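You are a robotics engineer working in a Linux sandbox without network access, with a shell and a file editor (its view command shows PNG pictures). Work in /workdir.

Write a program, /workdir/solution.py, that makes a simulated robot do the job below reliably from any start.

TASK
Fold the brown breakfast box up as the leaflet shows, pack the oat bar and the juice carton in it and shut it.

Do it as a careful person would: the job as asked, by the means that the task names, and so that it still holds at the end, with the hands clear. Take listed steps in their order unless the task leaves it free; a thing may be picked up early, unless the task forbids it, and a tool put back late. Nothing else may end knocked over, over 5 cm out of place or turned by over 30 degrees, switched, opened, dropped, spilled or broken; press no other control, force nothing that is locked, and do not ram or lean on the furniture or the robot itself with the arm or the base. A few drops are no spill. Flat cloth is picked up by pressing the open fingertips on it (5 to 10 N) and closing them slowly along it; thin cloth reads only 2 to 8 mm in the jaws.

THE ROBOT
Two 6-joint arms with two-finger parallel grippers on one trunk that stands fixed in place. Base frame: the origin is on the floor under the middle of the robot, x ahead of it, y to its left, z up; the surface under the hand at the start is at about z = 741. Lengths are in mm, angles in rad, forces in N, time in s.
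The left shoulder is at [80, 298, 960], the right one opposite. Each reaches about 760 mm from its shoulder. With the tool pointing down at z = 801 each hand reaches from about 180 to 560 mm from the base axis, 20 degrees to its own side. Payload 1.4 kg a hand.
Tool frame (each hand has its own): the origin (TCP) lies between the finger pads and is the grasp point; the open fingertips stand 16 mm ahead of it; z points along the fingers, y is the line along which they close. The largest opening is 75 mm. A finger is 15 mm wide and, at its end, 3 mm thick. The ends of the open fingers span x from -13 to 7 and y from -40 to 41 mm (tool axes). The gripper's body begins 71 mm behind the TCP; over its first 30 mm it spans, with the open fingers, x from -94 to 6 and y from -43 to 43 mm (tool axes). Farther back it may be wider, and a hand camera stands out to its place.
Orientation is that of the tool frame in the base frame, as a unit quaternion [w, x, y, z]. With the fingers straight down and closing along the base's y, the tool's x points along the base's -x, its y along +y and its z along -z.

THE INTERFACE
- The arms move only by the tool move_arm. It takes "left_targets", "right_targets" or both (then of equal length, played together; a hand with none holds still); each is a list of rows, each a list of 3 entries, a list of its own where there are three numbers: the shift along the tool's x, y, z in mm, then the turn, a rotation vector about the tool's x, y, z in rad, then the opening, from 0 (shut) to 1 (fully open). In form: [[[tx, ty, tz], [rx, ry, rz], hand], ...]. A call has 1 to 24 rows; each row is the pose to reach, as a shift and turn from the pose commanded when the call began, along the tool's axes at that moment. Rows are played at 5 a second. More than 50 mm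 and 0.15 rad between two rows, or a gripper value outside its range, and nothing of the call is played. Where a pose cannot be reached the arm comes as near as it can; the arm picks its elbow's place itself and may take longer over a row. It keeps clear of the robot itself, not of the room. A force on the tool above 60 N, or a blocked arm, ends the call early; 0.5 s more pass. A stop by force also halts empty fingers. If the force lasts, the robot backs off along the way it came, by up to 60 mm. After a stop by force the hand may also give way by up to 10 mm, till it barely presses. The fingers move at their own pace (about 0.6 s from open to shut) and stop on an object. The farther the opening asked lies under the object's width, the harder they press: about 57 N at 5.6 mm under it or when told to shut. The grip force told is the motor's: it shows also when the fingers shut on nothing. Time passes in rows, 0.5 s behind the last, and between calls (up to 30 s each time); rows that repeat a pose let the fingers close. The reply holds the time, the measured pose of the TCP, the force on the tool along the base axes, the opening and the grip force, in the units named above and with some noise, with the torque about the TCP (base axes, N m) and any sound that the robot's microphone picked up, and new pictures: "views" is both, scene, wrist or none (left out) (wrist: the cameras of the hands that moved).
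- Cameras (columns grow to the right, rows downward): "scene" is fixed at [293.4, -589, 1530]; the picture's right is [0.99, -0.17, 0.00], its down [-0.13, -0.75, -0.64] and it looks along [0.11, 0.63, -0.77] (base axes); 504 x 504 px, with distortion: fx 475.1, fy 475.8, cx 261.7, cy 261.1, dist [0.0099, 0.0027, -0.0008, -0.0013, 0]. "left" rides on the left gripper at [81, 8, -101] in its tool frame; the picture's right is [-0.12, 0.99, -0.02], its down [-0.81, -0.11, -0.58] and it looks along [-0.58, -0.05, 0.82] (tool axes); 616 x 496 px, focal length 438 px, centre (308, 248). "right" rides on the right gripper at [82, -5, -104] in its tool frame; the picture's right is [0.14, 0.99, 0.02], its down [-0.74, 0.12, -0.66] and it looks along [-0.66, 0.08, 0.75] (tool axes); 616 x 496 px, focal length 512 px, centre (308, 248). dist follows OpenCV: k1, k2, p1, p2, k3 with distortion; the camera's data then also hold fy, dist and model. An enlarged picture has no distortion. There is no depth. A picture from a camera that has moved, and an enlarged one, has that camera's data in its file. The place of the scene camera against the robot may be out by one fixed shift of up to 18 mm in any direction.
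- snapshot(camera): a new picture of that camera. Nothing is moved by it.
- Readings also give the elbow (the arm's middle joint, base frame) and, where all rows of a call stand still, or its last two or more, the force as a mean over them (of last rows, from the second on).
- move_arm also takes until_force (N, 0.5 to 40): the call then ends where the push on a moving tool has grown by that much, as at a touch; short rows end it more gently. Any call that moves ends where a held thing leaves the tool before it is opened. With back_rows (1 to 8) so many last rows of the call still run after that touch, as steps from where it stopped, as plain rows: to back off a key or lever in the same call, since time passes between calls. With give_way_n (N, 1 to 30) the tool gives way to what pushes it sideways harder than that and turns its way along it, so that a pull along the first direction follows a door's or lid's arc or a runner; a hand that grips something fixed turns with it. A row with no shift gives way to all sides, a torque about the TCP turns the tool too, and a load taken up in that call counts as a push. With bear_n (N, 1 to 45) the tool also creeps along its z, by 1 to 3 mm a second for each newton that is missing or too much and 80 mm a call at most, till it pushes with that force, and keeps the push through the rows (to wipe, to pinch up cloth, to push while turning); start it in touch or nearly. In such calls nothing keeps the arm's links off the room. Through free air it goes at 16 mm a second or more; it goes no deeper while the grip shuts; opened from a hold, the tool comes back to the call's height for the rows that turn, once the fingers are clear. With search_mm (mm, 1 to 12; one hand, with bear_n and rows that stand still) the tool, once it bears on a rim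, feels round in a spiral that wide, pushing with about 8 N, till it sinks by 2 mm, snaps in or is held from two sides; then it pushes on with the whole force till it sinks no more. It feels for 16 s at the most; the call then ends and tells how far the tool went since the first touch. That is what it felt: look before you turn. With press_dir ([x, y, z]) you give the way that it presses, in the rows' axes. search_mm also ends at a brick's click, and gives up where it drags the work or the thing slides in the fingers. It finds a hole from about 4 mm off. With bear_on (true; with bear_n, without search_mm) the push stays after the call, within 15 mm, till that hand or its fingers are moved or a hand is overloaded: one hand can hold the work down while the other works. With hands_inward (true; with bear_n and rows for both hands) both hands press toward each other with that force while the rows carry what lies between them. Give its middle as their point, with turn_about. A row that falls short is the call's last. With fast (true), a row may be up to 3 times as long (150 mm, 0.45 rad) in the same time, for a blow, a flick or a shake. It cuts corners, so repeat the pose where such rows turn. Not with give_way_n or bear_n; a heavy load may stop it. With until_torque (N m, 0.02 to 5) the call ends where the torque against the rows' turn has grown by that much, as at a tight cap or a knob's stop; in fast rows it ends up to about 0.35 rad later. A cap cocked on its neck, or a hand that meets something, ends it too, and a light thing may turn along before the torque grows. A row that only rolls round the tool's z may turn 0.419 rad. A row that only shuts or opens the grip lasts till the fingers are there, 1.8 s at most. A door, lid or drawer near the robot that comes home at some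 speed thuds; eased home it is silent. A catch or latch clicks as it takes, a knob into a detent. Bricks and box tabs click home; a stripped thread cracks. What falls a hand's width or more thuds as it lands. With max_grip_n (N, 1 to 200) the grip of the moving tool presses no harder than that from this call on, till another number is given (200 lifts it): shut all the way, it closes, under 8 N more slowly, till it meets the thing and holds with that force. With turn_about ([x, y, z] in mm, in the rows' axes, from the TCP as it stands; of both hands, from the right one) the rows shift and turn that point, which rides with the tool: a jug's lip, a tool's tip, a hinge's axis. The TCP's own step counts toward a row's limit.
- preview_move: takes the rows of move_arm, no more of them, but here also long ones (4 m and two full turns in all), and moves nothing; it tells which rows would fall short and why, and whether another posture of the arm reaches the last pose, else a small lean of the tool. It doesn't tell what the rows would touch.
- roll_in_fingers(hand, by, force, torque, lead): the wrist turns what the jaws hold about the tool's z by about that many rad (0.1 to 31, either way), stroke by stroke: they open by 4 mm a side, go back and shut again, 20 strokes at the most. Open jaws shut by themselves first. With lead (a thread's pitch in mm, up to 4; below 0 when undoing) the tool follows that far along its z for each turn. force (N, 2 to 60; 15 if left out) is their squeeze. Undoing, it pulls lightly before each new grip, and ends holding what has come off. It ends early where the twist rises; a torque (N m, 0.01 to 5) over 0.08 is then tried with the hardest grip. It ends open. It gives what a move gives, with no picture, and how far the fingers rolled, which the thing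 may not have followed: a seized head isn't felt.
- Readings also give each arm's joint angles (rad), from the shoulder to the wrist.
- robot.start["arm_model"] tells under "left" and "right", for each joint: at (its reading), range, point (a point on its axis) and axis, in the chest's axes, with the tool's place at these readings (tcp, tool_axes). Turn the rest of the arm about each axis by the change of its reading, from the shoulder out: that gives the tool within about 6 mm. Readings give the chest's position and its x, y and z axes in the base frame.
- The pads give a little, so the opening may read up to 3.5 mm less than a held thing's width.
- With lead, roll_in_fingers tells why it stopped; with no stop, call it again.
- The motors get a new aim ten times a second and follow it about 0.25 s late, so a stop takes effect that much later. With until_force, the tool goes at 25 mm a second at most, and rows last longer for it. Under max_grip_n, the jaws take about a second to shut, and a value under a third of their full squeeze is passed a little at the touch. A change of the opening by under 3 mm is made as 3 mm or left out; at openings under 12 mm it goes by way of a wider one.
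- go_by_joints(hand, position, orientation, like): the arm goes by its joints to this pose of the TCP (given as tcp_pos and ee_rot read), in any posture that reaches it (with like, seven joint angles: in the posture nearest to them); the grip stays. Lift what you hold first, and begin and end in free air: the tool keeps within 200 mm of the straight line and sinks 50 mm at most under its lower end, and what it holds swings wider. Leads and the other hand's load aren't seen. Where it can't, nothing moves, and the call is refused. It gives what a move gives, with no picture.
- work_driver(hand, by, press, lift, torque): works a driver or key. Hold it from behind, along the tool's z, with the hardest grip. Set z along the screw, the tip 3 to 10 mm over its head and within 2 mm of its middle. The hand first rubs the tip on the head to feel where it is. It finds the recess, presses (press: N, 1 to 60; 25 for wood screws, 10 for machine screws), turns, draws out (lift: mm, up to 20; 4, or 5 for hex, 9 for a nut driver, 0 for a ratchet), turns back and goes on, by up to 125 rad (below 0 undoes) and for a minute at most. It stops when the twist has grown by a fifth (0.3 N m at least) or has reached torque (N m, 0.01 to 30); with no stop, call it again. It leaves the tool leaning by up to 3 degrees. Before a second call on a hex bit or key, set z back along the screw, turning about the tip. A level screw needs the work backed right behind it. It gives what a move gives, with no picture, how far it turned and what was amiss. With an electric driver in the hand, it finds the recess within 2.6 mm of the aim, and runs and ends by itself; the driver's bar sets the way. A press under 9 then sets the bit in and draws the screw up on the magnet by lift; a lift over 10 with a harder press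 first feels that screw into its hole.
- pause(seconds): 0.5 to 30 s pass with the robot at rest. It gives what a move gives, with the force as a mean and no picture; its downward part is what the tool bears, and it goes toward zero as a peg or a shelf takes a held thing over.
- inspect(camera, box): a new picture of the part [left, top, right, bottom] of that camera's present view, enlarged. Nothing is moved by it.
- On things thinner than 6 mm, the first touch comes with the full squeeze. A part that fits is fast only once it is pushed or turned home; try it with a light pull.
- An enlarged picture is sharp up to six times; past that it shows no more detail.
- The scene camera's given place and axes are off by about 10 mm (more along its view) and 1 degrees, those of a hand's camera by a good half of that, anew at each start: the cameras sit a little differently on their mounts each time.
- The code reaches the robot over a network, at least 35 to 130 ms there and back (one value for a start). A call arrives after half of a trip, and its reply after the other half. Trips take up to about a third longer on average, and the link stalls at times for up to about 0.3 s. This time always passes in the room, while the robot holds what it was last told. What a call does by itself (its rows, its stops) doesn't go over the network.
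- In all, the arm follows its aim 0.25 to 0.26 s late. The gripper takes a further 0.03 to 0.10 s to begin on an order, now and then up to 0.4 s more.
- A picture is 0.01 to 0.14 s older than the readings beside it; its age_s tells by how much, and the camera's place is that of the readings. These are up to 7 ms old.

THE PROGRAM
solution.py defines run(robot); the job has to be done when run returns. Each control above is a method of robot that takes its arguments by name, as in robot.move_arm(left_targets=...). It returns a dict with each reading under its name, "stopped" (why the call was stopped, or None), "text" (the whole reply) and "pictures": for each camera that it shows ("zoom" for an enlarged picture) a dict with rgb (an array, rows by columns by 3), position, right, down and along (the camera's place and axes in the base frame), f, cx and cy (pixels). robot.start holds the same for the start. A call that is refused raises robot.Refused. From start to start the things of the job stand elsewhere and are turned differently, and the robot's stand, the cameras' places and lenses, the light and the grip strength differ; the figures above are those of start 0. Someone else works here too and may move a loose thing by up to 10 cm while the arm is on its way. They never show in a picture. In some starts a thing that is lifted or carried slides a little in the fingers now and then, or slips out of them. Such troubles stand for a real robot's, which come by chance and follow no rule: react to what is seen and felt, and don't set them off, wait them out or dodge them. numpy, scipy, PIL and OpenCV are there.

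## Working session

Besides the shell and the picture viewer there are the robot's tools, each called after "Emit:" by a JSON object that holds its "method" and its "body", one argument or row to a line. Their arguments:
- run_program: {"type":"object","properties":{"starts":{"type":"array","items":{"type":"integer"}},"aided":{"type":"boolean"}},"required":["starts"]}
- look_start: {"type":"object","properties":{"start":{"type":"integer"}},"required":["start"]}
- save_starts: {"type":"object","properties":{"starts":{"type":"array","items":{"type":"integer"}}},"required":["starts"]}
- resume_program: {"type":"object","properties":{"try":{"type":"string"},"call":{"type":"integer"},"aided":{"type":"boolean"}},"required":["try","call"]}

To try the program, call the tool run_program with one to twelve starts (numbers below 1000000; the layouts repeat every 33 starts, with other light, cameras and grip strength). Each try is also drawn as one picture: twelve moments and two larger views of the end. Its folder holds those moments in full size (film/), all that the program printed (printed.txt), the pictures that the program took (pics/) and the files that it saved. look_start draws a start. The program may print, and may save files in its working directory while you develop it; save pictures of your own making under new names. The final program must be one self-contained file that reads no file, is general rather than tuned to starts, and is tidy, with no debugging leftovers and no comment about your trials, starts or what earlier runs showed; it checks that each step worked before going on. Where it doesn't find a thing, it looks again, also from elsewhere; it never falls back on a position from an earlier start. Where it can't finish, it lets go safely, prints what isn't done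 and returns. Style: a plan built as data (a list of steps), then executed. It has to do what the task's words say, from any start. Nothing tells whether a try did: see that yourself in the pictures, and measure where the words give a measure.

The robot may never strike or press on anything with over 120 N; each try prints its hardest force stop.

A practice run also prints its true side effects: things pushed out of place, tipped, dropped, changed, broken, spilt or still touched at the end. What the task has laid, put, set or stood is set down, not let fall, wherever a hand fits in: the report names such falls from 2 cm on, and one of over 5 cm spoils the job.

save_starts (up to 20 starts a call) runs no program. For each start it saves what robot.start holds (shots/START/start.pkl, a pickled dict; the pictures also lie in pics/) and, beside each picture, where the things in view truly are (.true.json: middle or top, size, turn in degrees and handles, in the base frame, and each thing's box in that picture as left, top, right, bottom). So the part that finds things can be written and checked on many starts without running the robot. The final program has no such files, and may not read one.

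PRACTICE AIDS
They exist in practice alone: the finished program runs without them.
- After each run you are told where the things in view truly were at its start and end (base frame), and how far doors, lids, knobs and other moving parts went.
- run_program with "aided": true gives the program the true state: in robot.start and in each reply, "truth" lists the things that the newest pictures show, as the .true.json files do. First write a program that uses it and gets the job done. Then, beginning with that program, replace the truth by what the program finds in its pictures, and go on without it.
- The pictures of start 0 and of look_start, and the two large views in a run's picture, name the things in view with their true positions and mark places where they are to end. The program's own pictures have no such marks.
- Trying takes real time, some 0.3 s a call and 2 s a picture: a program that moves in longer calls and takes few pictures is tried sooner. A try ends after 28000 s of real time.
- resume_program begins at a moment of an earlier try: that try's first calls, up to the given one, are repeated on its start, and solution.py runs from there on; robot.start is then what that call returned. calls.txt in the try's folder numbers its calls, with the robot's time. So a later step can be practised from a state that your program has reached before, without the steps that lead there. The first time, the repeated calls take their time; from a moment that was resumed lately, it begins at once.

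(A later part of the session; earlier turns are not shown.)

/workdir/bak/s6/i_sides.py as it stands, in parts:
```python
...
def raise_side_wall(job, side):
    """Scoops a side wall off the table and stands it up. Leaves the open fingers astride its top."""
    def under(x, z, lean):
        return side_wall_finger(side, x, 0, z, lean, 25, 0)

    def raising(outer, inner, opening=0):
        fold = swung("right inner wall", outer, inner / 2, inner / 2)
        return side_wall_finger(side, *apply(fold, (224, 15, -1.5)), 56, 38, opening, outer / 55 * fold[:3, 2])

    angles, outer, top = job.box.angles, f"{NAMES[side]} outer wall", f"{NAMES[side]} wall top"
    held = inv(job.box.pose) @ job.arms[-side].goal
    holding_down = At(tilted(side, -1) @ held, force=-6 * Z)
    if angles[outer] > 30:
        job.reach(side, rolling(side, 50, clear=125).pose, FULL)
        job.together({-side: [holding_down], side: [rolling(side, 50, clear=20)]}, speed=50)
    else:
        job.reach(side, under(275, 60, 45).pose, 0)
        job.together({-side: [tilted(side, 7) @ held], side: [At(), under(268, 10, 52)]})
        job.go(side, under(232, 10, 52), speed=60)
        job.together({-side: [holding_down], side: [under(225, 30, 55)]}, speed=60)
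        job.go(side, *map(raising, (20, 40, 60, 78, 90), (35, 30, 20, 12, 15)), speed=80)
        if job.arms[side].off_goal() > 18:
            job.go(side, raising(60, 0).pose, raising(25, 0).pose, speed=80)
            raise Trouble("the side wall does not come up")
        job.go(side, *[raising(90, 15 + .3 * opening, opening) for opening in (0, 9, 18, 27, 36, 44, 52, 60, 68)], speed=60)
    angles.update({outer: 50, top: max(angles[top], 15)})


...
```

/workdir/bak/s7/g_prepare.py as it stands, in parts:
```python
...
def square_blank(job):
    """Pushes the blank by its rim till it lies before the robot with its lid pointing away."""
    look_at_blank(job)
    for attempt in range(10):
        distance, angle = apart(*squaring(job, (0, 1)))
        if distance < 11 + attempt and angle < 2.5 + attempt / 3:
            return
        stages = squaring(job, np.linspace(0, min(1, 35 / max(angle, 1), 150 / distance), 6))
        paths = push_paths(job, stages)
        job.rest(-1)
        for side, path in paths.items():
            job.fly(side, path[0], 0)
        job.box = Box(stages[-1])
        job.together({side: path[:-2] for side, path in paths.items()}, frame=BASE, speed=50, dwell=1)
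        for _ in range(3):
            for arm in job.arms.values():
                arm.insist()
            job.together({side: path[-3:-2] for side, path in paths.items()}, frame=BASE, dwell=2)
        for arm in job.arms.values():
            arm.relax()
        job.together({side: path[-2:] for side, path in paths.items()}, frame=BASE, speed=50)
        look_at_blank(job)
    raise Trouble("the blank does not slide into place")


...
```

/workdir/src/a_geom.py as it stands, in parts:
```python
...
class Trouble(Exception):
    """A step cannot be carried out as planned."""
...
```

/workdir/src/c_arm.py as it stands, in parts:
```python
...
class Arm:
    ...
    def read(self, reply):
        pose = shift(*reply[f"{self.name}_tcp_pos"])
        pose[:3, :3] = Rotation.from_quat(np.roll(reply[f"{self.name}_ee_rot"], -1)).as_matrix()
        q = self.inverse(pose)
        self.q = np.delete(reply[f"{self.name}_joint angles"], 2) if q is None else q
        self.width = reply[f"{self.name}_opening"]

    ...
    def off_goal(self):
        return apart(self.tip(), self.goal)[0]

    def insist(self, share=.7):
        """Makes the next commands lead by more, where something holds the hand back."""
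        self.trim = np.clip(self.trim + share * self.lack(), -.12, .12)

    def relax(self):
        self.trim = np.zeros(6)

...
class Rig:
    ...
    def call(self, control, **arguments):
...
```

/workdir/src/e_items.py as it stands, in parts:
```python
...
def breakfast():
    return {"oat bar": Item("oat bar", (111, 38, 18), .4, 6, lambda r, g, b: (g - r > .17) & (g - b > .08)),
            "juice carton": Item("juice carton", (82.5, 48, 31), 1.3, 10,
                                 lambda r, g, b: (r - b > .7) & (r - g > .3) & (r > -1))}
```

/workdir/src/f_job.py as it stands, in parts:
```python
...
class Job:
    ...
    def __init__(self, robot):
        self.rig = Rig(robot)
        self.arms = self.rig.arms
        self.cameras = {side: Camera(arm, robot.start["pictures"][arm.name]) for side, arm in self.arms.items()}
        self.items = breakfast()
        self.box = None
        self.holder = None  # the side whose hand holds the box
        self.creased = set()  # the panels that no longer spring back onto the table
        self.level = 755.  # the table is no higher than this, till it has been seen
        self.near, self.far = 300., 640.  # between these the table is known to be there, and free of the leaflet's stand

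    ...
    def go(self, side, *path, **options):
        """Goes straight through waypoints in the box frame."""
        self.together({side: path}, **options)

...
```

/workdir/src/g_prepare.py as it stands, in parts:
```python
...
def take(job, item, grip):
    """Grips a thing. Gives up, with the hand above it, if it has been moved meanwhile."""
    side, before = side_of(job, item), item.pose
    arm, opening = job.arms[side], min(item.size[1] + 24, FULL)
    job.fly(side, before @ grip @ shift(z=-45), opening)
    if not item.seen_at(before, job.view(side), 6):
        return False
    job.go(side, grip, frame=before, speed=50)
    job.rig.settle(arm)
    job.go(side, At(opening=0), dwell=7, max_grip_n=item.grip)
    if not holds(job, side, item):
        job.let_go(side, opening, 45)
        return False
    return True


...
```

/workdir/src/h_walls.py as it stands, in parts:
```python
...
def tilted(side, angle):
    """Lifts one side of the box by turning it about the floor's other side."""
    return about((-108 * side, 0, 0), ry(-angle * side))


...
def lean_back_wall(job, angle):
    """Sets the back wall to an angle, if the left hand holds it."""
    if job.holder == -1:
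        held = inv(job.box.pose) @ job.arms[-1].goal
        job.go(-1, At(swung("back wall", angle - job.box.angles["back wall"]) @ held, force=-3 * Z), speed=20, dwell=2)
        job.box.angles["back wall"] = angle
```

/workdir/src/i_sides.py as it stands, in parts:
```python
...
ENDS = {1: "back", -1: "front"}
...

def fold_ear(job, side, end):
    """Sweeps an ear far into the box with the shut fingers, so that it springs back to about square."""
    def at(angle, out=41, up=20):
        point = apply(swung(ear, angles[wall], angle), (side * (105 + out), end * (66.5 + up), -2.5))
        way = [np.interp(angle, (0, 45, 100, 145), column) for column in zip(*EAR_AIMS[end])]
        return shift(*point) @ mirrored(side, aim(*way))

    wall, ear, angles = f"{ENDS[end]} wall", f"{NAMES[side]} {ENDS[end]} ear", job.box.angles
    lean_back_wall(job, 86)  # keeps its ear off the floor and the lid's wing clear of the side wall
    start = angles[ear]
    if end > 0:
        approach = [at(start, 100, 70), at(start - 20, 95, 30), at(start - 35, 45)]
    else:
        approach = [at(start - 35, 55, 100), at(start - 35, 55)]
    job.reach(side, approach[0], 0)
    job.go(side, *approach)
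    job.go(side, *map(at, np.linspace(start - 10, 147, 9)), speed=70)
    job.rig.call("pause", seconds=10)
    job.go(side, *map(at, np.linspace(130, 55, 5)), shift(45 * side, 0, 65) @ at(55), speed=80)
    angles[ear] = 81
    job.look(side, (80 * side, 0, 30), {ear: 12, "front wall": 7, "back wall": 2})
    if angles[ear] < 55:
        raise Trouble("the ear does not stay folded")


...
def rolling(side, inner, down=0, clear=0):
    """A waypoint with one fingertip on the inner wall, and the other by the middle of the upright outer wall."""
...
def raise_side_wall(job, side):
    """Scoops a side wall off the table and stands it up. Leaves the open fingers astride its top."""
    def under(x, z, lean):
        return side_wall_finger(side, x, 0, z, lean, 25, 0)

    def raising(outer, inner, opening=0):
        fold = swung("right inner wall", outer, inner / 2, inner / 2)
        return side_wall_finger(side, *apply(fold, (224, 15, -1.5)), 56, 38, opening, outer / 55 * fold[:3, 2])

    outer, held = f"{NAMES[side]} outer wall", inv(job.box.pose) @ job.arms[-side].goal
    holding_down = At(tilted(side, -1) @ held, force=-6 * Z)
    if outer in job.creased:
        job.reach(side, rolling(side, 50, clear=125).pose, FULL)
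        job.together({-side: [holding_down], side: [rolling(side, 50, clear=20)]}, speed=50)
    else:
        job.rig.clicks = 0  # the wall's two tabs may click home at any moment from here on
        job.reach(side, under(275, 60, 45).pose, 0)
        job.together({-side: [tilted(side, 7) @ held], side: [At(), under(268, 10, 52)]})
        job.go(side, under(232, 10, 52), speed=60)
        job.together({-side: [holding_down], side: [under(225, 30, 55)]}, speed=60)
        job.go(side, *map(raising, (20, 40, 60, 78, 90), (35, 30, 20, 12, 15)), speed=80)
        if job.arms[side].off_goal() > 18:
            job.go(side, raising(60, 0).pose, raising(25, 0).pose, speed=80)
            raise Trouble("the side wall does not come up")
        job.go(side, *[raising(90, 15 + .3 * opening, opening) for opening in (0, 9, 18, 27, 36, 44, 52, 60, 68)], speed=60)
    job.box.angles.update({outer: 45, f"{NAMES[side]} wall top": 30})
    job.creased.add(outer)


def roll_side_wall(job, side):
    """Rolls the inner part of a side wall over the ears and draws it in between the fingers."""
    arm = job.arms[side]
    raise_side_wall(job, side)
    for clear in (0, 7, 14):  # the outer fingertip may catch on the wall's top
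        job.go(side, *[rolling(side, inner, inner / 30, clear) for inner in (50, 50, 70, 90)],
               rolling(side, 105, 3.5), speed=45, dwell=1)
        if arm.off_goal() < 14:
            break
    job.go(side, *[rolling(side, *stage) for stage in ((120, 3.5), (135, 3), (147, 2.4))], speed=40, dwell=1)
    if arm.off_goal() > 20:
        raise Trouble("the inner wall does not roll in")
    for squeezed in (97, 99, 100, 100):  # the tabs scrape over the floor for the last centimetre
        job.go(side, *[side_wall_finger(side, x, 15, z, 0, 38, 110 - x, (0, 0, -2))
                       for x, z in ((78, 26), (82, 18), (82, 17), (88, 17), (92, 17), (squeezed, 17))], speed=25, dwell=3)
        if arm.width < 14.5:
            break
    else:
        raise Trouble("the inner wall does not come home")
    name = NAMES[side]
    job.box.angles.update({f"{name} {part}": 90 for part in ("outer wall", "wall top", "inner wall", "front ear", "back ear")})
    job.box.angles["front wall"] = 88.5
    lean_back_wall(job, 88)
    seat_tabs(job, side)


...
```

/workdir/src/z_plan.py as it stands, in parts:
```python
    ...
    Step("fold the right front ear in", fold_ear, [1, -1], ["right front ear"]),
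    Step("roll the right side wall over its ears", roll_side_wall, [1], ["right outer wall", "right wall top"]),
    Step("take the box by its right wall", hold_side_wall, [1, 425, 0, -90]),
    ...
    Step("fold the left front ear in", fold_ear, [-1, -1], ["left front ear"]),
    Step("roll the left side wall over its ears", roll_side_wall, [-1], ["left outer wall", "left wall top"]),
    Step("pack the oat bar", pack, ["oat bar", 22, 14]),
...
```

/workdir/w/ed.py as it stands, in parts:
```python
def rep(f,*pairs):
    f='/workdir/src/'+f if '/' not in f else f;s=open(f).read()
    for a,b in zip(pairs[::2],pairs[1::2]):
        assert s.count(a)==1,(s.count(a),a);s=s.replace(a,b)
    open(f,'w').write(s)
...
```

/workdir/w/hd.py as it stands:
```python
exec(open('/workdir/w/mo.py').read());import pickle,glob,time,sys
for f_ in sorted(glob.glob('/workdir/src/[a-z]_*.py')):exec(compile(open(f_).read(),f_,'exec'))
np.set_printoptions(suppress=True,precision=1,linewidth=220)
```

```bash
cd /workdir && cat w/dev.py w/ed.py w/lg w/tl w/ov w/t5.py
```

```text
# development harness: state persistence, truth comparison, montage
exec(open('/workdir/w/hd.py').read());import os,traceback
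short=lambda n:''.join(w[0] for w in n.split()) if n not in('flap','lid') else n
class Dev:n=0;truth={};ims=[];fits=[];W=None;log=None;verbose=0;job=None;fresh=set()
def say(*a,loud=0):
    if Dev.log is None:Dev.log=open('log.txt','w')
    print(*a,file=Dev.log,flush=True)
    if loud or Dev.verbose:print(*a)
_call=Rig.call
def call(s,control,**kw):
    r=_call(s,control,**kw);Dev.n+=1
    t=[l for l in r['text'].split('\n') if l and not l.startswith(('left_','right_','chest','time_s','taken')) and 'joints allow' not in l and 'cy of its own' not in l]
    if t or r['stopped']:say('   !!',Dev.n,str(t)[:150].replace('; the commanded pose is now the measured one',''))
    if r.get('truth'):
        if control!='snapshot' or Dev.moved:Dev.truth={}
        Dev.truth.update({t['name'].replace('brown breakfast box','').strip().replace('tuck flap','flap').replace('lid wing','wing'):t for t in r['truth']})
    Dev.moved=control!='snapshot'
    return r
Rig.call=call;Dev.moved=1
def true_box():
    T=Dev.truth
    if '' not in T:return None
    t=T[''];Q=[(complex(*p),complex(*T[n]['pivot'][:2])) for n,p in(('front wall',(0,-66.5)),('back wall',(0,66.5)),('left outer wall',(-108.3,0)),('right outer wall',(108.3,0))) if n in T]+[(0,complex(*t['centre'][:2]))]
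    a,c=np.array(Q).T;z=((c-c.mean())*np.conj(a-a.mean())).sum()+3300*np.exp(1j*np.radians(t['yaw']));z/=abs(z);o=c.mean()-z*a.mean()
    return shift(o.real,o.imag,t['centre'][2]-1.5)@rz(np.degrees(np.angle(z)))
def addim(im,label=''):
    im=im[::-1,::-1].copy();cv2.putText(im,f'{Dev.n} {label}',(4,34),0,1.2,(255,255,0),3);Dev.ims.append(im);cv2.imwrite(f'o{Dev.n:03}_{len(Dev.ims):03}.jpg',im[...,::-1])
def flush():
    cv2.imwrite('/workdir/w/m.png',np.zeros((8,8),'uint8'))
    if Dev.ims:
        n=len(Dev.ims)
        for f in('m.png','/workdir/w/m.png'):montage(Dev.ims,2 if n<5 else 3 if n<10 else 4 if n<21 else 5 if n<31 else 6,1100 if n<21 else 1300,f)
def report(box,was=None):
    o='';B=true_box()
    if was is not None:D=inv(was.pose)@box.pose;o+=f'moved {D[:3,3]} {heading(D):.1f} '
    if B is not None and Dev.W is not None:D=inv(Dev.W@B)@box.pose;o+=f"ERR {D[:3,3]} {heading(D):.1f}"+(f" t{Dev.truth['']['tilt']}" if Dev.truth['']['tilt'] else '')
    for n in CREASES:
        t=Dev.truth.get(n,{}).get('now');e=box.angles[n]
        if (t is not None and abs(t-e)>3.5) or (was is not None and abs(e-Dev.last.get(n,0))>4):o+=f" {short(n)}={e:.0f}"+('' if t is None else f'({t:.0f})');Dev.last[n]=e
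    return o
Dev.last={}
_adopt=Job.adopt
def adopt(s,fit,*a,**k):
    say(f'   # {Dev.n} {fit.support():.2f}/{fit.agrees.sum()}',report(fit.box,s.box))
    for v in fit.views:addim(overlay(v,fit.box))
    if Dev.keep:
        V=[copy.deepcopy(v) for v in fit.views]
        for v in V:v.raw=(v.raw-.5).clip(0,255).astype('uint8')
        dump((Dev.n,V,s.box,fit.box,Dev.truth,Dev.W,Dev.args),f'fit{Dev.n:03}.pkl')
    return _adopt(s,fit,*a,**k)
_refit=Job.refit
def refit(s,views,creases=None,loose=ON_TABLE):Dev.args=(creases,loose);return _refit(s,views,creases,loose)
Job.refit=refit;Dev.args=None
Job.adopt=adopt;Dev.keep=1
def peek(job,side,box=True):
    v=job.view(side);say(f'   o {Dev.n}',report(job.box));addim(overlay(v,job.box if box else None))
def angs(job,side,names=None):
    job.rig.call('snapshot',camera=NAMES[side]);n=NAMES[side][0]
    say('    ',*[f"{short(k)}={t['now']}" for k,t in sorted(Dev.truth.items()) if 'now' in t and short(k) in (names or ('bw','fw',n+'ow',n+'wt',n+'iw'))],*([] if true_box() is None else ['box at',(D:=inv(job.box.pose)@Dev.W@true_box())[:3,3],round(heading(D),1)]))
def scene(job,p=(0,0,60),half=100):
    c=job.rig.call('snapshot',camera='scene')['pictures']['scene'];d=apply(job.box.pose,p)-c['position'];z=d@c['along']
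    u,v=np.clip(np.array([d@c['right'],d@c['down']])/z*c['f']+(c['cx'],c['cy']),half,504-half)
    im=job.rig.call('inspect',camera='scene',box=[int(u-half),int(v-half),int(u+half),int(v+half)])['pictures']['zoom']['rgb'];addim(cv2.resize(im[49:-49],(616,496))[::-1,::-1]);say(f'   s {Dev.n}',report(job.box))
_measure=Item.measure
def measure(s,views,level,*a,**k):
    e=_measure(s,views,level,*a,**k);t=Dev.truth.get(s.name);o=''
    if t and Dev.W is not None and s.pose is not None:o=f"ERR {(s.block().pose[:3,3]-apply(Dev.W,t['centre']))} {wrap(heading(s.pose)-heading(Dev.W)-t['yaw']-90*(s.name[0]=='j'),180):.0f} true size {t['size']}"
    say(f'   i {Dev.n} {s.name} {e:.1f}',*([] if s.pose is None else [s.pose[:2,3],round(heading(s.pose)),s.size]),o)
    for v in views[-1:]:
        im=overlay(v,None)
        if s.pose is not None:cv2.polylines(im,[cv2.convexHull(v.project(apply(s.pose,s.CORNERS*s.size))[0].astype('int32'))],1,(255,0,255),2)
        if Dev.items:addim(im)
    return e
Item.measure=measure;Dev.items=1
_tog=Job.together
def together(s,paths,frame=None,**kw):
    _tog(s,paths,frame,**kw);F=inv(s.box.pose if frame is None else frame);o=[]
    for k in paths:
        a=s.arms[k];g,J=a.statics(a.q);fr=a.friction*(FRICTION+LOAD_FRICTION*abs(g));f=np.linalg.lstsq((J[:3]/STIFFNESS/fr).T,(a.command-a.q+a.sag*g/STIFFNESS)/fr-a.motion,rcond=None)[0]
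        o.append(f"{a.name[0]} {(F@a.goal)[:3,3].round().astype(int)} e{(F@a.tip()-F@a.goal)[:3,3]} f{F[:3,:3]@f} w{a.width}"+(f" rot{np.degrees(rotvec(F@a.tip()@inv(F@a.goal)))}\n     q{a.q} lack{(a.lack()*1e3).round()} lead{((a.command-a.q)*1e3).round()} m{a.motion}\n" if Dev.joints else ''))
    if Dev.moves:say(Dev.n,' | '.join(o))
Job.together=together;Dev.moves=1;Dev.joints=0
class Pk(pickle.Pickler):
    def persistent_id(s,o):
        if isinstance(o,type) and globals().get(o.__name__) is o and o.__name__ in('Job','Rig','Arm','Camera','View','Box','Item','Block','At'):return o.__name__
        if o is Dev.robot:return 'robot'
        if callable(o) and getattr(o,'__name__','')=='<lambda>':return 'lambda'
class Un(pickle.Unpickler):
    def persistent_load(s,k):return Dev.robot if k=='robot' else None if k=='lambda' else globals()[k]
Dev.robot=object()
def dump(o,f):Pk(open(f,'wb')).dump(o)
def undump(f):return Un(open(f,'rb')).load()
def mark(job,name):
    dump((job,Dev.W,Dev.n,Dev.last),f'state_{Dev.n}.pkl');say(f'== {Dev.n}: {name}')
def restore(run,n):
    job,Dev.W,Dev.n,Dev.last=undump(glob.glob(f'/workdir/runs/{run}*/state_{n}.pkl')[0])
    class R:start=pickle.load(open('/workdir/shots/6/start.pkl','rb'))
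    new=Job(R)
    for a,b in [(job,new),(job.rig,new.rig)]+[(job.arms[s],new.arms[s]) for s in NAMES]+[(job.items[k],new.items[k]) for k in job.items]:a.__dict__={**b.__dict__,**a.__dict__}
    for k,i in breakfast().items():
        for a in('colour','grip','weight'):setattr(job.items[k],a,getattr(i,a))
    return job
def logged(f):
    def g(job,*a):
        try:return f(job,*a)
        except Trouble as e:say('RETRY',Dev.n,e,[f'{f.name}:{f.lineno}' for f in traceback.extract_tb(e.__traceback__) if '/src/' in f.filename][:3]);dump((job,Dev.W,Dev.n,Dev.last),f'state_{Dev.n}.pkl');raise
    return g
def develop(robot,first=0,last=99,resume=None,after=None,**opt):
    Dev.robot=robot
    for k,v in opt.items():setattr(Dev,k,v)
    job=restore(*resume) if resume else Job(robot);Dev.job=job;t=time.time()
    if 'before' in opt:opt['before'](job)
    try:
        for i,step in list(enumerate(PLAN))[first:last]:
            mark(job,f'{i} {step.title}');carry_out(job,step._replace(action=logged(step.action)))
            if i==0:
                T=[k for k in robot.start.get('truth',[]) if k['name'].startswith('brown')];Dev.truth={t['name'][20:]:t for t in T};B=true_box()
                if B is None:job.face(1,job.box.pose[:3,3]);job.view(1);B=true_box();job.rest(1)
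                if B is not None:Dev.W=job.box.pose@inv(B)
                say('box',job.box.pose[:3,3],round(heading(job.box.pose)),'far',round(job.far))
                for a in job.arms.values():say(a.errors,a.friction,a.sag*100)
        mark(job,'end')
        if after:after(job);mark(job,'end2')
        say(f'done {time.time()-t:.0f}s',loud=1)
    except Trouble as e:say('TROUBLE',Dev.n,e,[f'{f.name}:{f.lineno}' for f in traceback.extract_tb(e.__traceback__) if '/src/' in f.filename][:3],loud=1)
    except Exception:say(traceback.format_exc()[-900:],loud=1)
    dump((job,Dev.W,Dev.n,Dev.last),'state_last.pkl');flush()

def stepwise(lo,hi,see):
    "split the moves of calls lo..hi (counted unsplit) into single waypoints, calling see(job) after each"
    def f(job):
        go=Job.go;c=[0]
        def split(s,side,*path,**kw):
            c[0]+=1
            if not lo<=c[0]<=hi:return go(s,side,*path,**kw)
            for p in path:go(s,side,p,**kw);see(s)
        Job.go=split
    return f
_seen_in=Item.seen_in
def seen_in(s,box,view):
    P=_seen_in(s,box,view);say(f'   in {Dev.n} {s.name[0]} {len(P)}',*([P.min(0)[:2],P.max(0)[:2]] if len(P) else []))
    if Dev.inside:addim(overlay(view,None))
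    return P
Item.seen_in=seen_in;Dev.inside=0
def rep(f,*pairs):
    f='/workdir/src/'+f if '/' not in f else f;s=open(f).read()
    for a,b in zip(pairs[::2],pairs[1::2]):
        assert s.count(a)==1,(s.count(a),a);s=s.replace(a,b)
    open(f,'w').write(s)
def redef(f,text):
    """replace (or append) the top-level defs/classes, or indented methods, given in text"""
    import re
    f='/workdir/src/'+f if '/' not in f else f;s=open(f).read();text=text.strip('\n');ind=re.match(' *',text).group()
    for part in re.split(r'\n\n+(?=%s(?:def|class) )'%ind,text):
        head=re.match(r' *(def|class) \w+',part).group();m=list(re.finditer(r'^%s\b.*\n(?:\n*%s .*\n)*'%(head,ind),s,re.M));assert len(m)<2,head
        if m:s=s[:m[0].start()]+part.rstrip('\n')+'\n'+s[m[0].end():]
        else:s+=('\n' if ind else '\n\n')+part.rstrip('\n')+'\n'
    open(f,'w').write(s)
#!/bin/bash
n=$(ls /workdir/runs | tail -1 | cut -c1-3)
for f in /workdir/runs/${RUN:-$n}*/log.txt; do echo $f | cut -d/ -f4; grep -v '^\[' $f | sed -n "/${1:-.}/,${2:+/$2/}$([ -z "$2" ] && echo '$')p" | sed -E 's/ +/ /g; s/\[ /[/g; s/ [rl](wt|iw)=(89|9[01])\([89][0-9]\)//g' | cut -c1-170; done
#!/bin/bash
n=$(ls /workdir/runs | tail -1 | cut -c1-3)
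for f in /workdir/runs/${RUN:-$n}*/log.txt; do echo -n "$(echo $f | cut -d/ -f4) "; grep '^==' $f | tail -3 | awk '{printf "%s%s ",$2,$3}'; echo; grep -h -B${1:-4} 'RETRY' $f | sed -E 's/ +/ /g; s/\[ /[/g; s/ [rl](wt|iw)=(89|9[01])\([89][0-9]\)//g' | cut -c1-170; done
#!/usr/bin/env python
# w/ov run_start:lo-hi ... (or run_start:-k for the last k) -> w/m.png
import sys,glob,cv2,os
exec(open('/workdir/w/mo.py').read())
ims=[]
for a in sys.argv[1:]:
    r,s=a.split(':');n,_,st=r.partition('_');F=sorted(glob.glob(f'/workdir/runs/{n}_start{st or "*"}/o*.jpg'))
    if s.startswith('-'):F=F[int(s):]
    else:
        R=[(int(p.split('-')[0]),int(p.split('-')[-1])) for p in s.split(',')];F=[f for f in F if any(lo<=int(os.path.basename(f)[1:].split('_')[0])<=hi for lo,hi in R)]
    for f in F:
        im=cv2.imread(f)[...,::-1].copy();cv2.putText(im,'s'+st,(520,34),0,1.2,(255,0,0),3);ims.append(im)
n=len(ims);montage(ims,2 if n<5 else 3 if n<10 else 4 if n<21 else 5,1100 if n<21 else 1300,'/workdir/w/m.png')
import re,glob,sys
for f in sorted(sum([glob.glob(f'/workdir/runs/{r}*/log.txt') for r in sys.argv[1:]],[])):
    T=re.sub(r'\[ +','[',re.sub(' +',' ',open(f).read()));S=re.split(r'\n== \d+: ',T);o=f.split('/')[3][:3]+'_'+f.split('/')[3][9:]
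    for s in S:
        m=re.match(r'\d+ fold the (\w)\w+ (\w)\w+ ear',s)
        if m:
            e=re.findall(r' e\[(.*?)\]',s);n=m[1]+m[2]+'e';a=re.findall(n+r'=(\S+)',s)
            o+=f" {n}={a[-1] if a else '?'}["+','.join(str(round(float(x))) for x in e[1].split())+']'
        m=re.match(r'\d+ roll the (\w)',s)
        if m:
            e=re.findall(r'15 117\] e\[(.*?)\] f\[(.*?)\]',s)
            if e:o+=' UP['+','.join(str(round(float(x))) for x in e[0][0].split())+'] f'+e[0][1].split()[0]
    print(o)
```

```bash
cd /workdir && cp -r src bak/s8 && RUN=110_start6 w/lg '== .*: 13 ' '== .*: 16 ' | head -70; python w/t5.py 110; ls runs/110_start6/state*
```

```text
110_start6
== 283: 13 fold the left back ear in
286 l [-140 96 20] e[3.5 -9.2 -6.3] f[-0.8 1.8 1.4] w0.0
287 l [-73 42 23] e[3.2 -19. -12.1] f[0.2 3.1 -1.3] w0.0
289 l [-177 36 88] e[0. 2.6 0.7] f[-0.3 -1.2 -0.2] w0.0
 # 293 0.89/739 moved [2.3 6.6 2.4] -2.0 ERR [-0.2 -1. -0.6] 0.0 t1 lbe=76(72)
== 293: 14 fold the left front ear in
296 l [-112 -122 20] e[-4.8 -7.4 -4. ] f[1.6 1.8 -2.2] w0.0
297 l [-73 -41 22] e[-1. 5.8 -1.1] f[-0.3 -1.2 0.4] w0.0
299 l [-177 -36 87] e[-0.9 3.7 2. ] f[0. -0.9 -0.4] w0.0
 # 303 0.89/698 moved [-0.7 -2.3 1.2] 1.1 ERR [-1.1 -0.3 1.6] 0.1 t1 lfe=87(86) lbe=76(72)
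== 303: 15 roll the left side wall over its ears
305 r [109 -9 33] e[1.7 0.3 1.3] f[-1. 1.8 -3.1] w8.6 | l [-268 0 10] e[2.1 -9.9 -5.4] f[-0.3 1.5 1.4] w0.0
306 l [-232 0 10] e[0.2 -2.8 -2.1] f[0.2 0.5 0.3] w0.0
307 r [104 -9 33] e[0.8 1.4 -0.1] f[0.2 -1.8 -3.3] w8.6 | l [-225 0 30] e[-1.8 -2.5 -5.7] f[0.1 -0.5 1.1] w0.0
308 l [-100 15 117] e[6.6 -6.9 -1.1] f[-1.4 -0.7 0.3] w0.0
309 l [-105 15 83] e[5.5 -6.1 0.2] f[0.4 0.9 -1.2] w68.3
310 l [-85 15 52] e[-1.2 -19. -15.9] f[-0.7 -0.2 0.4] w61.0
311 l [-85 15 52] e[-1.9 -18.3 -16.2] f[-0.9 -0.7 0.8] w61.0
312 l [-85 15 52] e[-1.8 -18.5 -15.6] f[-0.7 -0.4 0.4] w61.0
313 l [-92 15 32] e[3.1 -11.3 -8.3] f[-0.1 0.4 -0.5] w36.5
314 l [-104 15 17] e[-4.3 -9.6 -9.2] f[0.2 0.9 -1.4] w13.2
315 l [-105 24 21] e[-3.3 -9. -10.8] f[-0.3 -0.2 -7.1] w20.2
316 l [-105 24 21] e[-3. -8.3 -10.9] f[-0.5 -0.8 -12.4] w7.3
317 l [-105 24 21] e[-3.6 -9.8 -11.6] f[-0.6 -0.8 -12.2] w14.3
318 l [-105 24 21] e[-5. -9.7 -11.5] f[-0.4 -0.7 -12.5] w6.8
319 l [-105 24 21] e[-4.5 -9.4 -11.3] f[-0.4 -0.9 -12.2] w13.8
320 l [-105 24 21] e[-5.5 -9.9 -11.8] f[-0.4 -1. -14.1] w7.6
321 l [-105 24 21] e[-5.1 -10.7 -12. ] f[-0.5 -0.7 -14.3] w14.6
322 l [-105 24 21] e[-6.7 -9.1 -10.7] f[-0.2 -1. -14. ] w5.9
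323 l [-105 24 21] e[-6.1 -10.3 -11.8] f[-0.4 -1.1 -13.5] w13.8
324 l [-105 24 21] e[-7. -11.5 -12.6] f[-0.5 -0.9 -18.2] w7.6
325 l [-105 24 21] e[-6. -12.1 -13.1] f[-0.6 -0.9 -18.1] w14.3
326 l [-105 24 21] e[-9.6 -12.1 -13.1] f[-0.3 -1.6 -17.2] w5.7
327 l [-105 24 21] e[-7.3 -12.8 -13.6] f[-0.6 -1.3 -17.4] w13.8
328 l [-105 24 21] e[-7.1 -12.7 -13. ] f[-0.9 -1.4 -21.6] w9.7
329 l [-105 24 21] e[-6. -12.8 -12.3] f[-1. -1.3 -21.8] w13.5
330 l [-105 24 21] e[-8.9 -12.8 -12.4] f[-0.7 -1.6 -21.2] w7.0
331 l [-105 24 21] e[-7. -14. -13.6] f[-1. -1.7 -21. ] w13.8
332 l [-105 24 21] e[-11.1 -14.5 -14.7] f[-0.7 -2.3 -20.2] w7.0
333 l [-105 24 21] e[-8.5 -14.9 -14.9] f[-1.1 -2.2 -19.9] w13.8
334 l [-104 24 110] e[2.2 3.8 3.2] f[0.2 0.6 -1.9] w24.3
 # 338 0.65/501 moved [0.6 -2.2 -0.9] 0.4 ERR [-2. 0.4 2.6] 0.2 lfe=90(74) lbe=90(59) low=90 lwt=90 liw=90
RETRY 338 the tabs did not click ['roll_side_wall:104', 'seat_tabs:121']
339 r [105 -6 32] e[1.1 0.6 0.6] f[-0.3 0.2 -1.5] w8.9
340 l [-131 -21 176] e[0.9 -0.2 0. ] f[-0.1 0.1 -0.3] w75.1
341 l [400 142 975] e[2. -2.1 -0.3] f[-0.7 0.5 0.7] w75.1
 # 346 0.72/619 moved [0.3 -0.2 -1. ] -0.3 ERR [-0.9 -0.8 1.6] -0.1 lfe=90(74) low=5 lwt=79 liw=90(-1)
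349 r [104 -6 33] e[-1.2 2. 0.1] f[0.4 -2. -2.7] w8.9 | l [-118 15 72] e[0.7 -3.6 -1.3] f[0.4 0.7 -0.4] w75.1
350 l [-85 15 52] e[-1.5 -18.3 -14.6] f[-0.4 0.2 -0.4] w61.0
351 l [-85 15 52] e[-0.8 -17. -13.8] f[-0.8 -0.6 1. ] w61.0
352 l [-85 15 52] e[-0.4 -17.4 -14.5] f[-1. -0.6 0.7] w61.0
353 l [-92 15 32] e[3.4 -11.1 -8.9] f[-0.6 -0.6 1.1] w35.9
354 l [-104 15 17] e[0.5 -9.6 -8.4] f[-0.6 0.9 -1.1] w12.4
355 l [-105 24 21] e[-1.8 -7.2 -7.9] f[-0.6 -0.7 -6.7] w20.5
356 l [-105 24 21] e[-2.8 -6. -7.4] f[-0.4 -0.9 -12.6] w7.3
357 l [-105 24 21] e[-2.3 -6.4 -7.5] f[-0.5 -0.8 -12.8] w14.3
358 l [-105 24 21] e[-3.9 -6.5 -7.5] f[-0.2 -0.4 -13.2] w7.0
359 l [-105 24 21] e[-3.2 -6.8 -7.6] f[-0.2 -0.1 -13.5] w13.8
360 l [-105 24 21] e[-5.7 -7. -8. ] f[-0.2 -1.1 -14.4] w7.8
361 l [-105 24 21] e[-5.1 -7.3 -8.3] f[-0.5 -1.8 -13.2] w13.8
362 l [-105 24 21] e[-5.7 -6.9 -7.6] f[-0.2 -1.2 -14.1] w5.7
363 l [-105 24 21] e[-4.9 -8.6 -8.1] f[-0.2 -0.4 -14.9] w13.5
364 l [-105 24 21] e[-5.6 -9. -9. ] f[-0.4 -0.7 -18.8] w7.3
365 l [-105 24 21] e[-4.4 -9.4 -9.3] f[-0.6 -0.6 -18.7] w14.3
366 l [-105 24 21] e[-7.9 -9.8 -9.1] f[-0.2 -0.7 -18.5] w5.1
367 l [-105 24 21] e[-5.8 -10.6 -9.6] f[-0.5 -0.5 -18.6] w13.8
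368 l [-105 24 21] e[-7. -11.2 -10.9] f[-0.8 -1.4 -21.9] w7.8
369 l [-105 24 21] e[-5.4 -11.6 -11.1] f[-1. -1.2 -21.9] w13.8
370 l [-105 24 21] e[-8.6 -11.5 -10.5] f[-0.6 -1.5 -21.6] w7.3
110_11 rbe=89(84)[-5,1,11] rfe=88(83)[3,-10,-3] UP[-1,0,1] f-1.4 lbe=83(81)[2,-8,-2] lfe=91(88)[-2,5,1] UP[1,-2,0] f1.4
110_12 rbe=88(85)[-1,-3,-2] rfe=87(85)[3,-11,-5] UP[-1,-3,-2] f-1.4 lbe=83(81)[2,-9,-3] lfe=91(87)[-3,5,0] UP[0,-3,-2] f2.2
110_13 rbe=88(83)[-6,-2,7] rfe=87(82)[2,-8,-4] UP[-1,-1,0] f-1.7 lbe=84(82)[2,-8,-5] lfe=88(86)[-2,6,0] UP[2,-1,0] f1.
110_14 rbe=87(82)[-6,-4,6] rfe=63(84)[5,-8,-4] UP[-1,-3,0] f-1.9 lbe=83(81)[2,-9,-4] lfe=89(88)[-2,5,0] UP[2,-3,-1] f0.9
110_15 rbe=90(85)[-5,-3,4] rfe=86(84)[3,-9,-5] UP[0,-2,-2] f-1.6 lbe=84(82)[2,-9,-4] lfe=87(86)[-2,5,0] UP[3,-2,2] f0.4
110_16 rbe=86(83)[-6,-1,10] rfe=88(85)[4,-9,-4] UP[-3,-2,2] f-0.6 lbe=84(82)[0,-6,-5] lfe=88(87)[-1,6,0] UP[0,-2,0] f3.
110_17 rbe=85(81)[-6,-6,0] rfe=87(83)[2,-8,-4] UP[-1,-2,0] f-1.8 lbe=85(83)[2,-7,-3] lfe=87(85)[-2,6,0] UP[1,-2,-1] f2.
110_18 rbe=78(74)[-1,-2,1] rfe=86(84)[3,-8,-3] UP[0,-1,-2] f-1.6 lbe=85(82)[1,-8,-4] lfe=89(87)[-2,6,0] UP[2,-2,1] f0.5
110_19 rbe=89(86)[-6,-6,-1] rfe=86(84)[1,-6,-6] UP[-3,0,2] f0.2 lbe=86(84)[2,-6,-5] lfe=87(86)[-4,5,1] UP[4,-3,1] f0.4
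110_34 rbe=85(82)[-7,-2,4] rfe=87(84)[2,-3,-1] UP[0,-2,0] f-2.2 lbe=84(81)[3,-9,-4] lfe=87(86)[-2,7,-1] UP[1,-2,1] f1.7
110_5 rbe=88(85)[-6,-1,3] rfe=86(83)[3,-8,-4] UP[-1,0,1] f-1.4 lbe=83(82)[1,-8,-3] lfe=87(86)[-2,6,0] UP[3,-3,1] f0.6
110_6 rbe=87(82)[-3,-6,-2] rfe=89(83)[2,-8,-4] UP[-1,-1,0] f-1.3 lbe=76(72)[3,-19,-12] lfe=87(86)[-1,6,-1] UP[7,-7,-1] f-1.4
runs/110_start6/state_0.pkl
runs/110_start6/state_101.pkl
runs/110_start6/state_134.pkl
runs/110_start6/state_154.pkl
runs/110_start6/state_158.pkl
runs/110_start6/state_162.pkl
runs/110_start6/state_200.pkl
runs/110_start6/state_213.pkl
runs/110_start6/state_224.pkl
runs/110_start6/state_235.pkl
runs/110_start6/state_246.pkl
runs/110_start6/state_267.pkl
runs/110_start6/state_283.pkl
runs/110_start6/state_293.pkl
runs/110_start6/state_303.pkl
runs/110_start6/state_338.pkl
runs/110_start6/state_378.pkl
runs/110_start6/state_418.pkl
runs/110_start6/state_82.pkl
runs/110_start6/state_last.pkl
```

```bash
cd /workdir && RUN=110_start13 w/lg '== .*: 13 ' '== .*: 16 ' | head -50
```

```text
110_start13
== 282: 13 fold the left back ear in
285 l [-140 96 20] e[2.8 -8.4 -5.6] f[-0.4 1.8 0.7] w0.0
286 l [-73 42 23] e[1.6 -8.4 -4.6] f[1.5 3.1 -3.5] w0.0
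288 l [-177 36 88] e[-0.5 3.8 0.8] f[0. -1. -0.4] w0.0
 # 292 0.88/602 moved [-0.2 0.8 1. ] -0.1 ERR [-0.2 -0.1 1.3] 0.2 lbe=84(82)
== 292: 14 fold the left front ear in
295 l [-114 -121 20] e[-4.7 -8.4 -4.4] f[0.7 1. 0.1] w0.0
296 l [-73 -41 22] e[-2.1 6.3 -0.3] f[0.5 -0.8 0.3] w0.0
298 l [-177 -36 87] e[-1. 4.6 1.5] f[0.4 -0.5 -0.6] w0.0
 # 302 0.87/565 moved [0.3 0. 0.2] -0.0 ERR [0.1 -0.1 1.4] 0.2 lfe=88(86)
== 302: 15 roll the left side wall over its ears
304 r [111 -10 33] e[-0.8 0.2 1.6] f[-0.5 1.4 -2. ] w8.8 | l [-268 0 10] e[2. -8.1 -5.8] f[-0.2 1.2 0.9] w0.0
305 l [-232 0 10] e[1. -2.8 -2.2] f[-0.2 0.4 0.4] w0.0
306 r [107 -10 33] e[-0.5 -0.5 0.6] f[0.2 -0.3 -5. ] w8.8 | l [-225 0 30] e[-2.3 0.2 -4.3] f[0.5 -0.1 0.7] w0.0
307 l [-100 15 117] e[2.3 -0.7 0.5] f[1. -0. -0.9] w0.0
308 l [-105 15 83] e[4.6 1.7 8.9] f[1.7 1. -3.6] w67.5
309 l [-85 15 52] e[3.9 -2.4 -2.1] f[0.1 -0.3 -1.8] w60.9
310 l [-92 15 32] e[2.3 -0.4 2. ] f[1.5 2. -5.5] w36.8
311 l [-103 15 17] e[5.1 2.6 6.6] f[-1.2 -2.2 2.4] w17.8
 !! 312 ['stopped in row 12 (left hand): the held thing left the tool']
313 l [-104 15 17] e[1.9 -1.8 -1.3] f[-0.6 -0.8 0.3] w11.5
314 l [-104 24 21] e[0.9 0. 2.2] f[-0.1 -0.1 -8. ] w20.6
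315 l [-104 24 21] e[2.8 0.4 2.7] f[-0.4 0.1 -14. ] w9.1
 !! 316 ['heard: click, click']
316 l [-104 24 21] e[4.6 0.4 1.3] f[-0.7 -0.2 -13.6] w14.0
317 l [-104 24 110] e[4.1 3.1 3.6] f[-0.3 0.5 -1.2] w24.1
 # 322 0.88/638 moved [1.2 -1.5 -0.3] 0.1 ERR [-0.7 -0.5 1.2] 0.2 lbe=90 low=90(90) liw=90
== 322: 16 pack the oat bar
```

```bash
cd /workdir && cat > /tmp/e1.py <<'EOF'
exec(open('/workdir/w/ed.py').read())
rep('e_items.py','(82.5, 48, 31), 1.3, 10,','(82.5, 48, 31), 1.3, 6,')
rep('g_prepare.py','dwell=7, max_grip_n=item.grip','dwell=12, max_grip_n=item.grip')
rep('i_sides.py','''    wall, ear, angles = f"{ENDS[end]} wall", f"{NAMES[side]} {ENDS[end]} ear", job.box.angles
    lean_back_wall(job, 86)  # keeps its ear off the floor and the lid's wing clear of the side wall
    start = angles[ear]
''','''    wall, ear, angles = f"{ENDS[end]} wall", f"{NAMES[side]} {ENDS[end]} ear", job.box.angles
    arm, start = job.arms[side], angles[ear]
    if start > 79:
        return
    lean_back_wall(job, 86)  # keeps its ear off the floor and the lid's wing clear of the side wall
''','''    job.rig.call("pause", seconds=10)
    job.go(side, *map(at, np.linspace(130''','''    for _ in range(3):
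        if arm.off_goal() > 13:
            arm.insist(.5)
            job.go(side, At(), dwell=2)
    job.rig.call("pause", seconds=10)
    arm.relax()
    job.go(side, *map(at, np.linspace(130''',
'''def fold_ear(job, side, end):''','''def side_parts(side):
    return [f"{NAMES[side]} {part}" for part in ("outer wall", "wall top", "inner wall", "front ear", "back ear")]


def fold_ear(job, side, end):''',
'''    outer, held = f"{NAMES[side]} outer wall", inv(job.box.pose) @ job.arms[-side].goal
    holding_down = At(tilted(side, -1) @ held, force=-6 * Z)
    if outer in job.creased:
''','''    held = inv(job.box.pose) @ job.arms[-side].goal
    holding_down = At(tilted(side, -1) @ held, force=-6 * Z)
    if side in job.creased:
''','''    job.box.angles.update({outer: 45, f"{NAMES[side]} wall top": 30})
    job.creased.add(outer)
''','',
'''    arm = job.arms[side]
    raise_side_wall(job, side)
    for clear in (0, 7, 14):  # the outer fingertip may catch on the wall's top
        job.go(side, *[rolling(side, inner, inner / 30, clear) for inner in (50, 50, 70, 90)],
               rolling(side, 105, 3.5), speed=45, dwell=1)
        if arm.off_goal() < 14:
            break
''','''    arm, parts = job.arms[side], side_parts(side)
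    if side not in job.creased:
        for end in ENDS:  # the wall catches under an ear that stands out
            fold_ear(job, side, end)
    raise_side_wall(job, side)
    for clear in (0, 7, 14):  # the outer fingertip may catch on the wall's top
        job.go(side, *[rolling(side, inner, inner / 30, clear) for inner in (50, 50, 70, 90)],
               rolling(side, 105, 3.5), speed=45, dwell=1)
        if arm.tip()[2, 3] < arm.goal[2, 3] - 11:
            job.creased.discard(side)
            raise Trouble("the side wall has slipped off the finger")
        if arm.off_goal() < 14:
            break
    job.box.angles.update(zip(parts, (45, 30, 0)))
    job.creased.add(side)
''','''    name = NAMES[side]
    job.box.angles.update({f"{name} {part}": 90 for part in ("outer wall", "wall top", "inner wall", "front ear", "back ear")})
    job.box.angles["front wall"] = 88.5
''','''    job.box.angles.update({**dict.fromkeys(parts, 90), "front wall": 88.5})
''')
rep('f_job.py','the panels that no longer spring back onto the table','the sides whose wall no longer springs back onto the table')
rep('z_plan.py','["right outer wall", "right wall top"]','side_parts(1)','["left outer wall", "left wall top"]','side_parts(-1)')
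EOF
python /tmp/e1.py; grep -n creased src/*.py | wc -l
grep -h ' \[ *-\?85  *15  *52\] e' runs/{09,10,11}*/log.txt | sed -E 's/ +/ /g; s/\[ /[/g' | awk '{print $8}' | tr -d ']' | sort -n | awk '{printf "%d ",$1}'; echo
for f in runs/110*/log.txt; do echo -n "$(echo $f | cut -d/ -f2 | cut -c10-) "; grep '^   in ' $f | awk '{printf "%s%s ",$3,$4}'; echo; done
```

```text
5
-16 -16 -15 -15 -15 -15 -15 -14 -14 -14 -14 -14 -14 -14 -13 -13 -13 -13 -13 -13 -12 -3 -3 -3 -3 -3 -3 -3 -3 -3 -3 -2 -2 -2 -2 -2 -2 -2 -2 -2 -1 -1 -1 -1 -1 -1 -1 -1 0 0 0 0 0 0 0 0 0 0 2 2 
11 o199 j0 o0 j0 o0 j0 o233 j0 o29 j0 o0 j0 j127 o221 j115 o382 j0 o39 
12 o317 j0 o220 j0 o67 j0 o258 j0 o228 j0 o88 j0 j119 o242 j136 o506 j0 o39 
13 o116 j0 o251 j0 o145 j0 o216 j0 o270 j0 o184 j0 j194 o105 j114 o139 j0 o42 
14 o179 j0 o348 j0 o0 j0 o143 j0 o238 j0 o33 j0 j160 o262 j137 o244 j72 o0 
15 o29 j0 o84 j0 o0 j0 o131 j0 o106 j0 o0 j0 j123 o295 j0 o119 j0 o39 
16 o0 j0 o18 j0 o0 j0 o0 j0 o61 j0 o0 j0 o0 j0 o102 j0 o0 j0 j110 o280 j104 o349 j0 o0 
17 o183 j0 o357 j0 o300 j0 o278 j0 o384 j0 o367 j0 j134 o303 j138 o527 j0 o0 
18 o85 j0 o0 j0 o0 j0 o105 j0 o36 j0 o0 j0 j210 o161 j218 o185 j224 o88 
19 o309 j0 o257 j0 o0 j0 o308 j0 o384 j0 o101 j0 j167 o227 j110 o87 j100 o105 
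34 o161 j0 o198 j0 o0 j0 o233 j0 o284 j0 o9 j0 j125 o198 j83 o129 j0 o47 
5 o136 j0 o9 j0 o0 j0 o167 j0 o0 j0 o0 j0 j156 o176 j182 o224 j198 o78 
6 
```

```bash
cd /workdir && diff -r bak/s8 src | head -90; RUN=110_start16 w/lg '== .*: 16 ' '== .*: 18 ' | grep -v '^[0-9]* [lr] ' | head -40; ls runs/110_start16/fit3* runs/110_start16/fit4*
```

```text
diff -r bak/s8/e_items.py src/e_items.py
101c101
<             "juice carton": Item("juice carton", (82.5, 48, 31), 1.3, 10,
---
>             "juice carton": Item("juice carton", (82.5, 48, 31), 1.3, 6,
diff -r bak/s8/f_job.py src/f_job.py
18c18
<         self.creased = set()  # the panels that no longer spring back onto the table
---
>         self.creased = set()  # the sides whose wall no longer springs back onto the table
diff -r bak/s8/g_prepare.py src/g_prepare.py
108c108
<     job.go(side, At(opening=0), dwell=7, max_grip_n=item.grip)
---
>     job.go(side, At(opening=0), dwell=12, max_grip_n=item.grip)
diff -r bak/s8/i_sides.py src/i_sides.py
10a11,14
> def side_parts(side):
>     return [f"{NAMES[side]} {part}" for part in ("outer wall", "wall top", "inner wall", "front ear", "back ear")]
> 
> 
18a23,25
>     arm, start = job.arms[side], angles[ear]
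>     if start > 79:
>         return
20d26
<     start = angles[ear]
27a34,37
>     for _ in range(3):
>         if arm.off_goal() > 13:
>             arm.insist(.5)
>             job.go(side, At(), dwell=2)
28a39
>     arm.relax()
61c72
<     outer, held = f"{NAMES[side]} outer wall", inv(job.box.pose) @ job.arms[-side].goal
---
>     held = inv(job.box.pose) @ job.arms[-side].goal
63c74
<     if outer in job.creased:
---
>     if side in job.creased:
77,78d87
<     job.box.angles.update({outer: 45, f"{NAMES[side]} wall top": 30})
<     job.creased.add(outer)
83c92,95
<     arm = job.arms[side]
---
>     arm, parts = job.arms[side], side_parts(side)
>     if side not in job.creased:
>         for end in ENDS:  # the wall catches under an ear that stands out
>             fold_ear(job, side, end)
87a100,102
>         if arm.tip()[2, 3] < arm.goal[2, 3] - 11:
>             job.creased.discard(side)
>             raise Trouble("the side wall has slipped off the finger")
89a105,106
>     job.box.angles.update(zip(parts, (45, 30, 0)))
>     job.creased.add(side)
100,102c117
<     name = NAMES[side]
<     job.box.angles.update({f"{name} {part}": 90 for part in ("outer wall", "wall top", "inner wall", "front ear", "back ear")})
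<     job.box.angles["front wall"] = 88.5
---
>     job.box.angles.update({**dict.fromkeys(parts, 90), "front wall": 88.5})
diff -r bak/s8/z_plan.py src/z_plan.py
20c20
<     Step("roll the right side wall over its ears", roll_side_wall, [1], ["right outer wall", "right wall top"]),
---
>     Step("roll the right side wall over its ears", roll_side_wall, [1], side_parts(1)),
24c24
<     Step("roll the left side wall over its ears", roll_side_wall, [-1], ["left outer wall", "left wall top"]),
---
>     Step("roll the left side wall over its ears", roll_side_wall, [-1], side_parts(-1)),
110_start16
== 297: 16 pack the oat bar
 # 306 0.86/500 moved [-0. 5.2 0.6] 0.6 ERR [-0.5 0.6 0.6] 0.2
 i 310 oat bar 0.4 [584.5 334.4] 5 [113.6 38.9 17.8] ERR [-1.2 -0.6 0.4] 0 true size [118.0, 41.0, 18.0]
 # 329 0.88/341 moved [1.3 -0.2 0.3] -0.3 ERR [-0.1 0.3 1. ] 0.2
 in 329 o 0
 in 329 j 0
 in 329 o 18 [-20. 20.] [-16. 30.]
 in 329 j 0
 in 329 o 0
 in 329 j 0
RETRY 329 the oat bar does not show in the box ['pack:65']
 # 337 0.84/419 moved [-0.5 0.2 -0.1] 0.1 ERR [0.2 0.5 0.8] 0.3
 # 347 0.86/506 moved [0.5 5.1 0.4] 0.2 ERR [-0.3 0.3 0.4] 0.2
 # 352 0.88/343 moved [0.9 0.1 0.2] -0.0 ERR [0.5 0.4 0.6] 0.3
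 in 352 o 0
 in 352 j 0
 in 352 o 61 [-56. 14.] [-12. 32.]
 in 352 j 0
 in 352 o 0
 in 352 j 0
== 352: 17 push the oat bar to the back
 # 363 0.86/344 moved [0.5 0.4 0.3] -0.2 ERR [0.7 0.4 0.9] 0.2
 in 363 o 0
 in 363 j 0
 in 363 o 102 [-60. 18.] [22. 62.]
 in 363 j 0
 in 363 o 0
 in 363 j 0
== 363: 18 pack the juice carton
runs/110_start16/fit306.pkl
runs/110_start16/fit329.pkl
runs/110_start16/fit337.pkl
runs/110_start16/fit347.pkl
runs/110_start16/fit352.pkl
runs/110_start16/fit363.pkl
runs/110_start16/fit381.pkl
runs/110_start16/fit404.pkl
runs/110_start16/fit414.pkl
runs/110_start16/fit416.pkl
runs/110_start16/fit426.pkl
runs/110_start16/fit436.pkl
runs/110_start16/fit442.pkl
runs/110_start16/fit470.pkl
```

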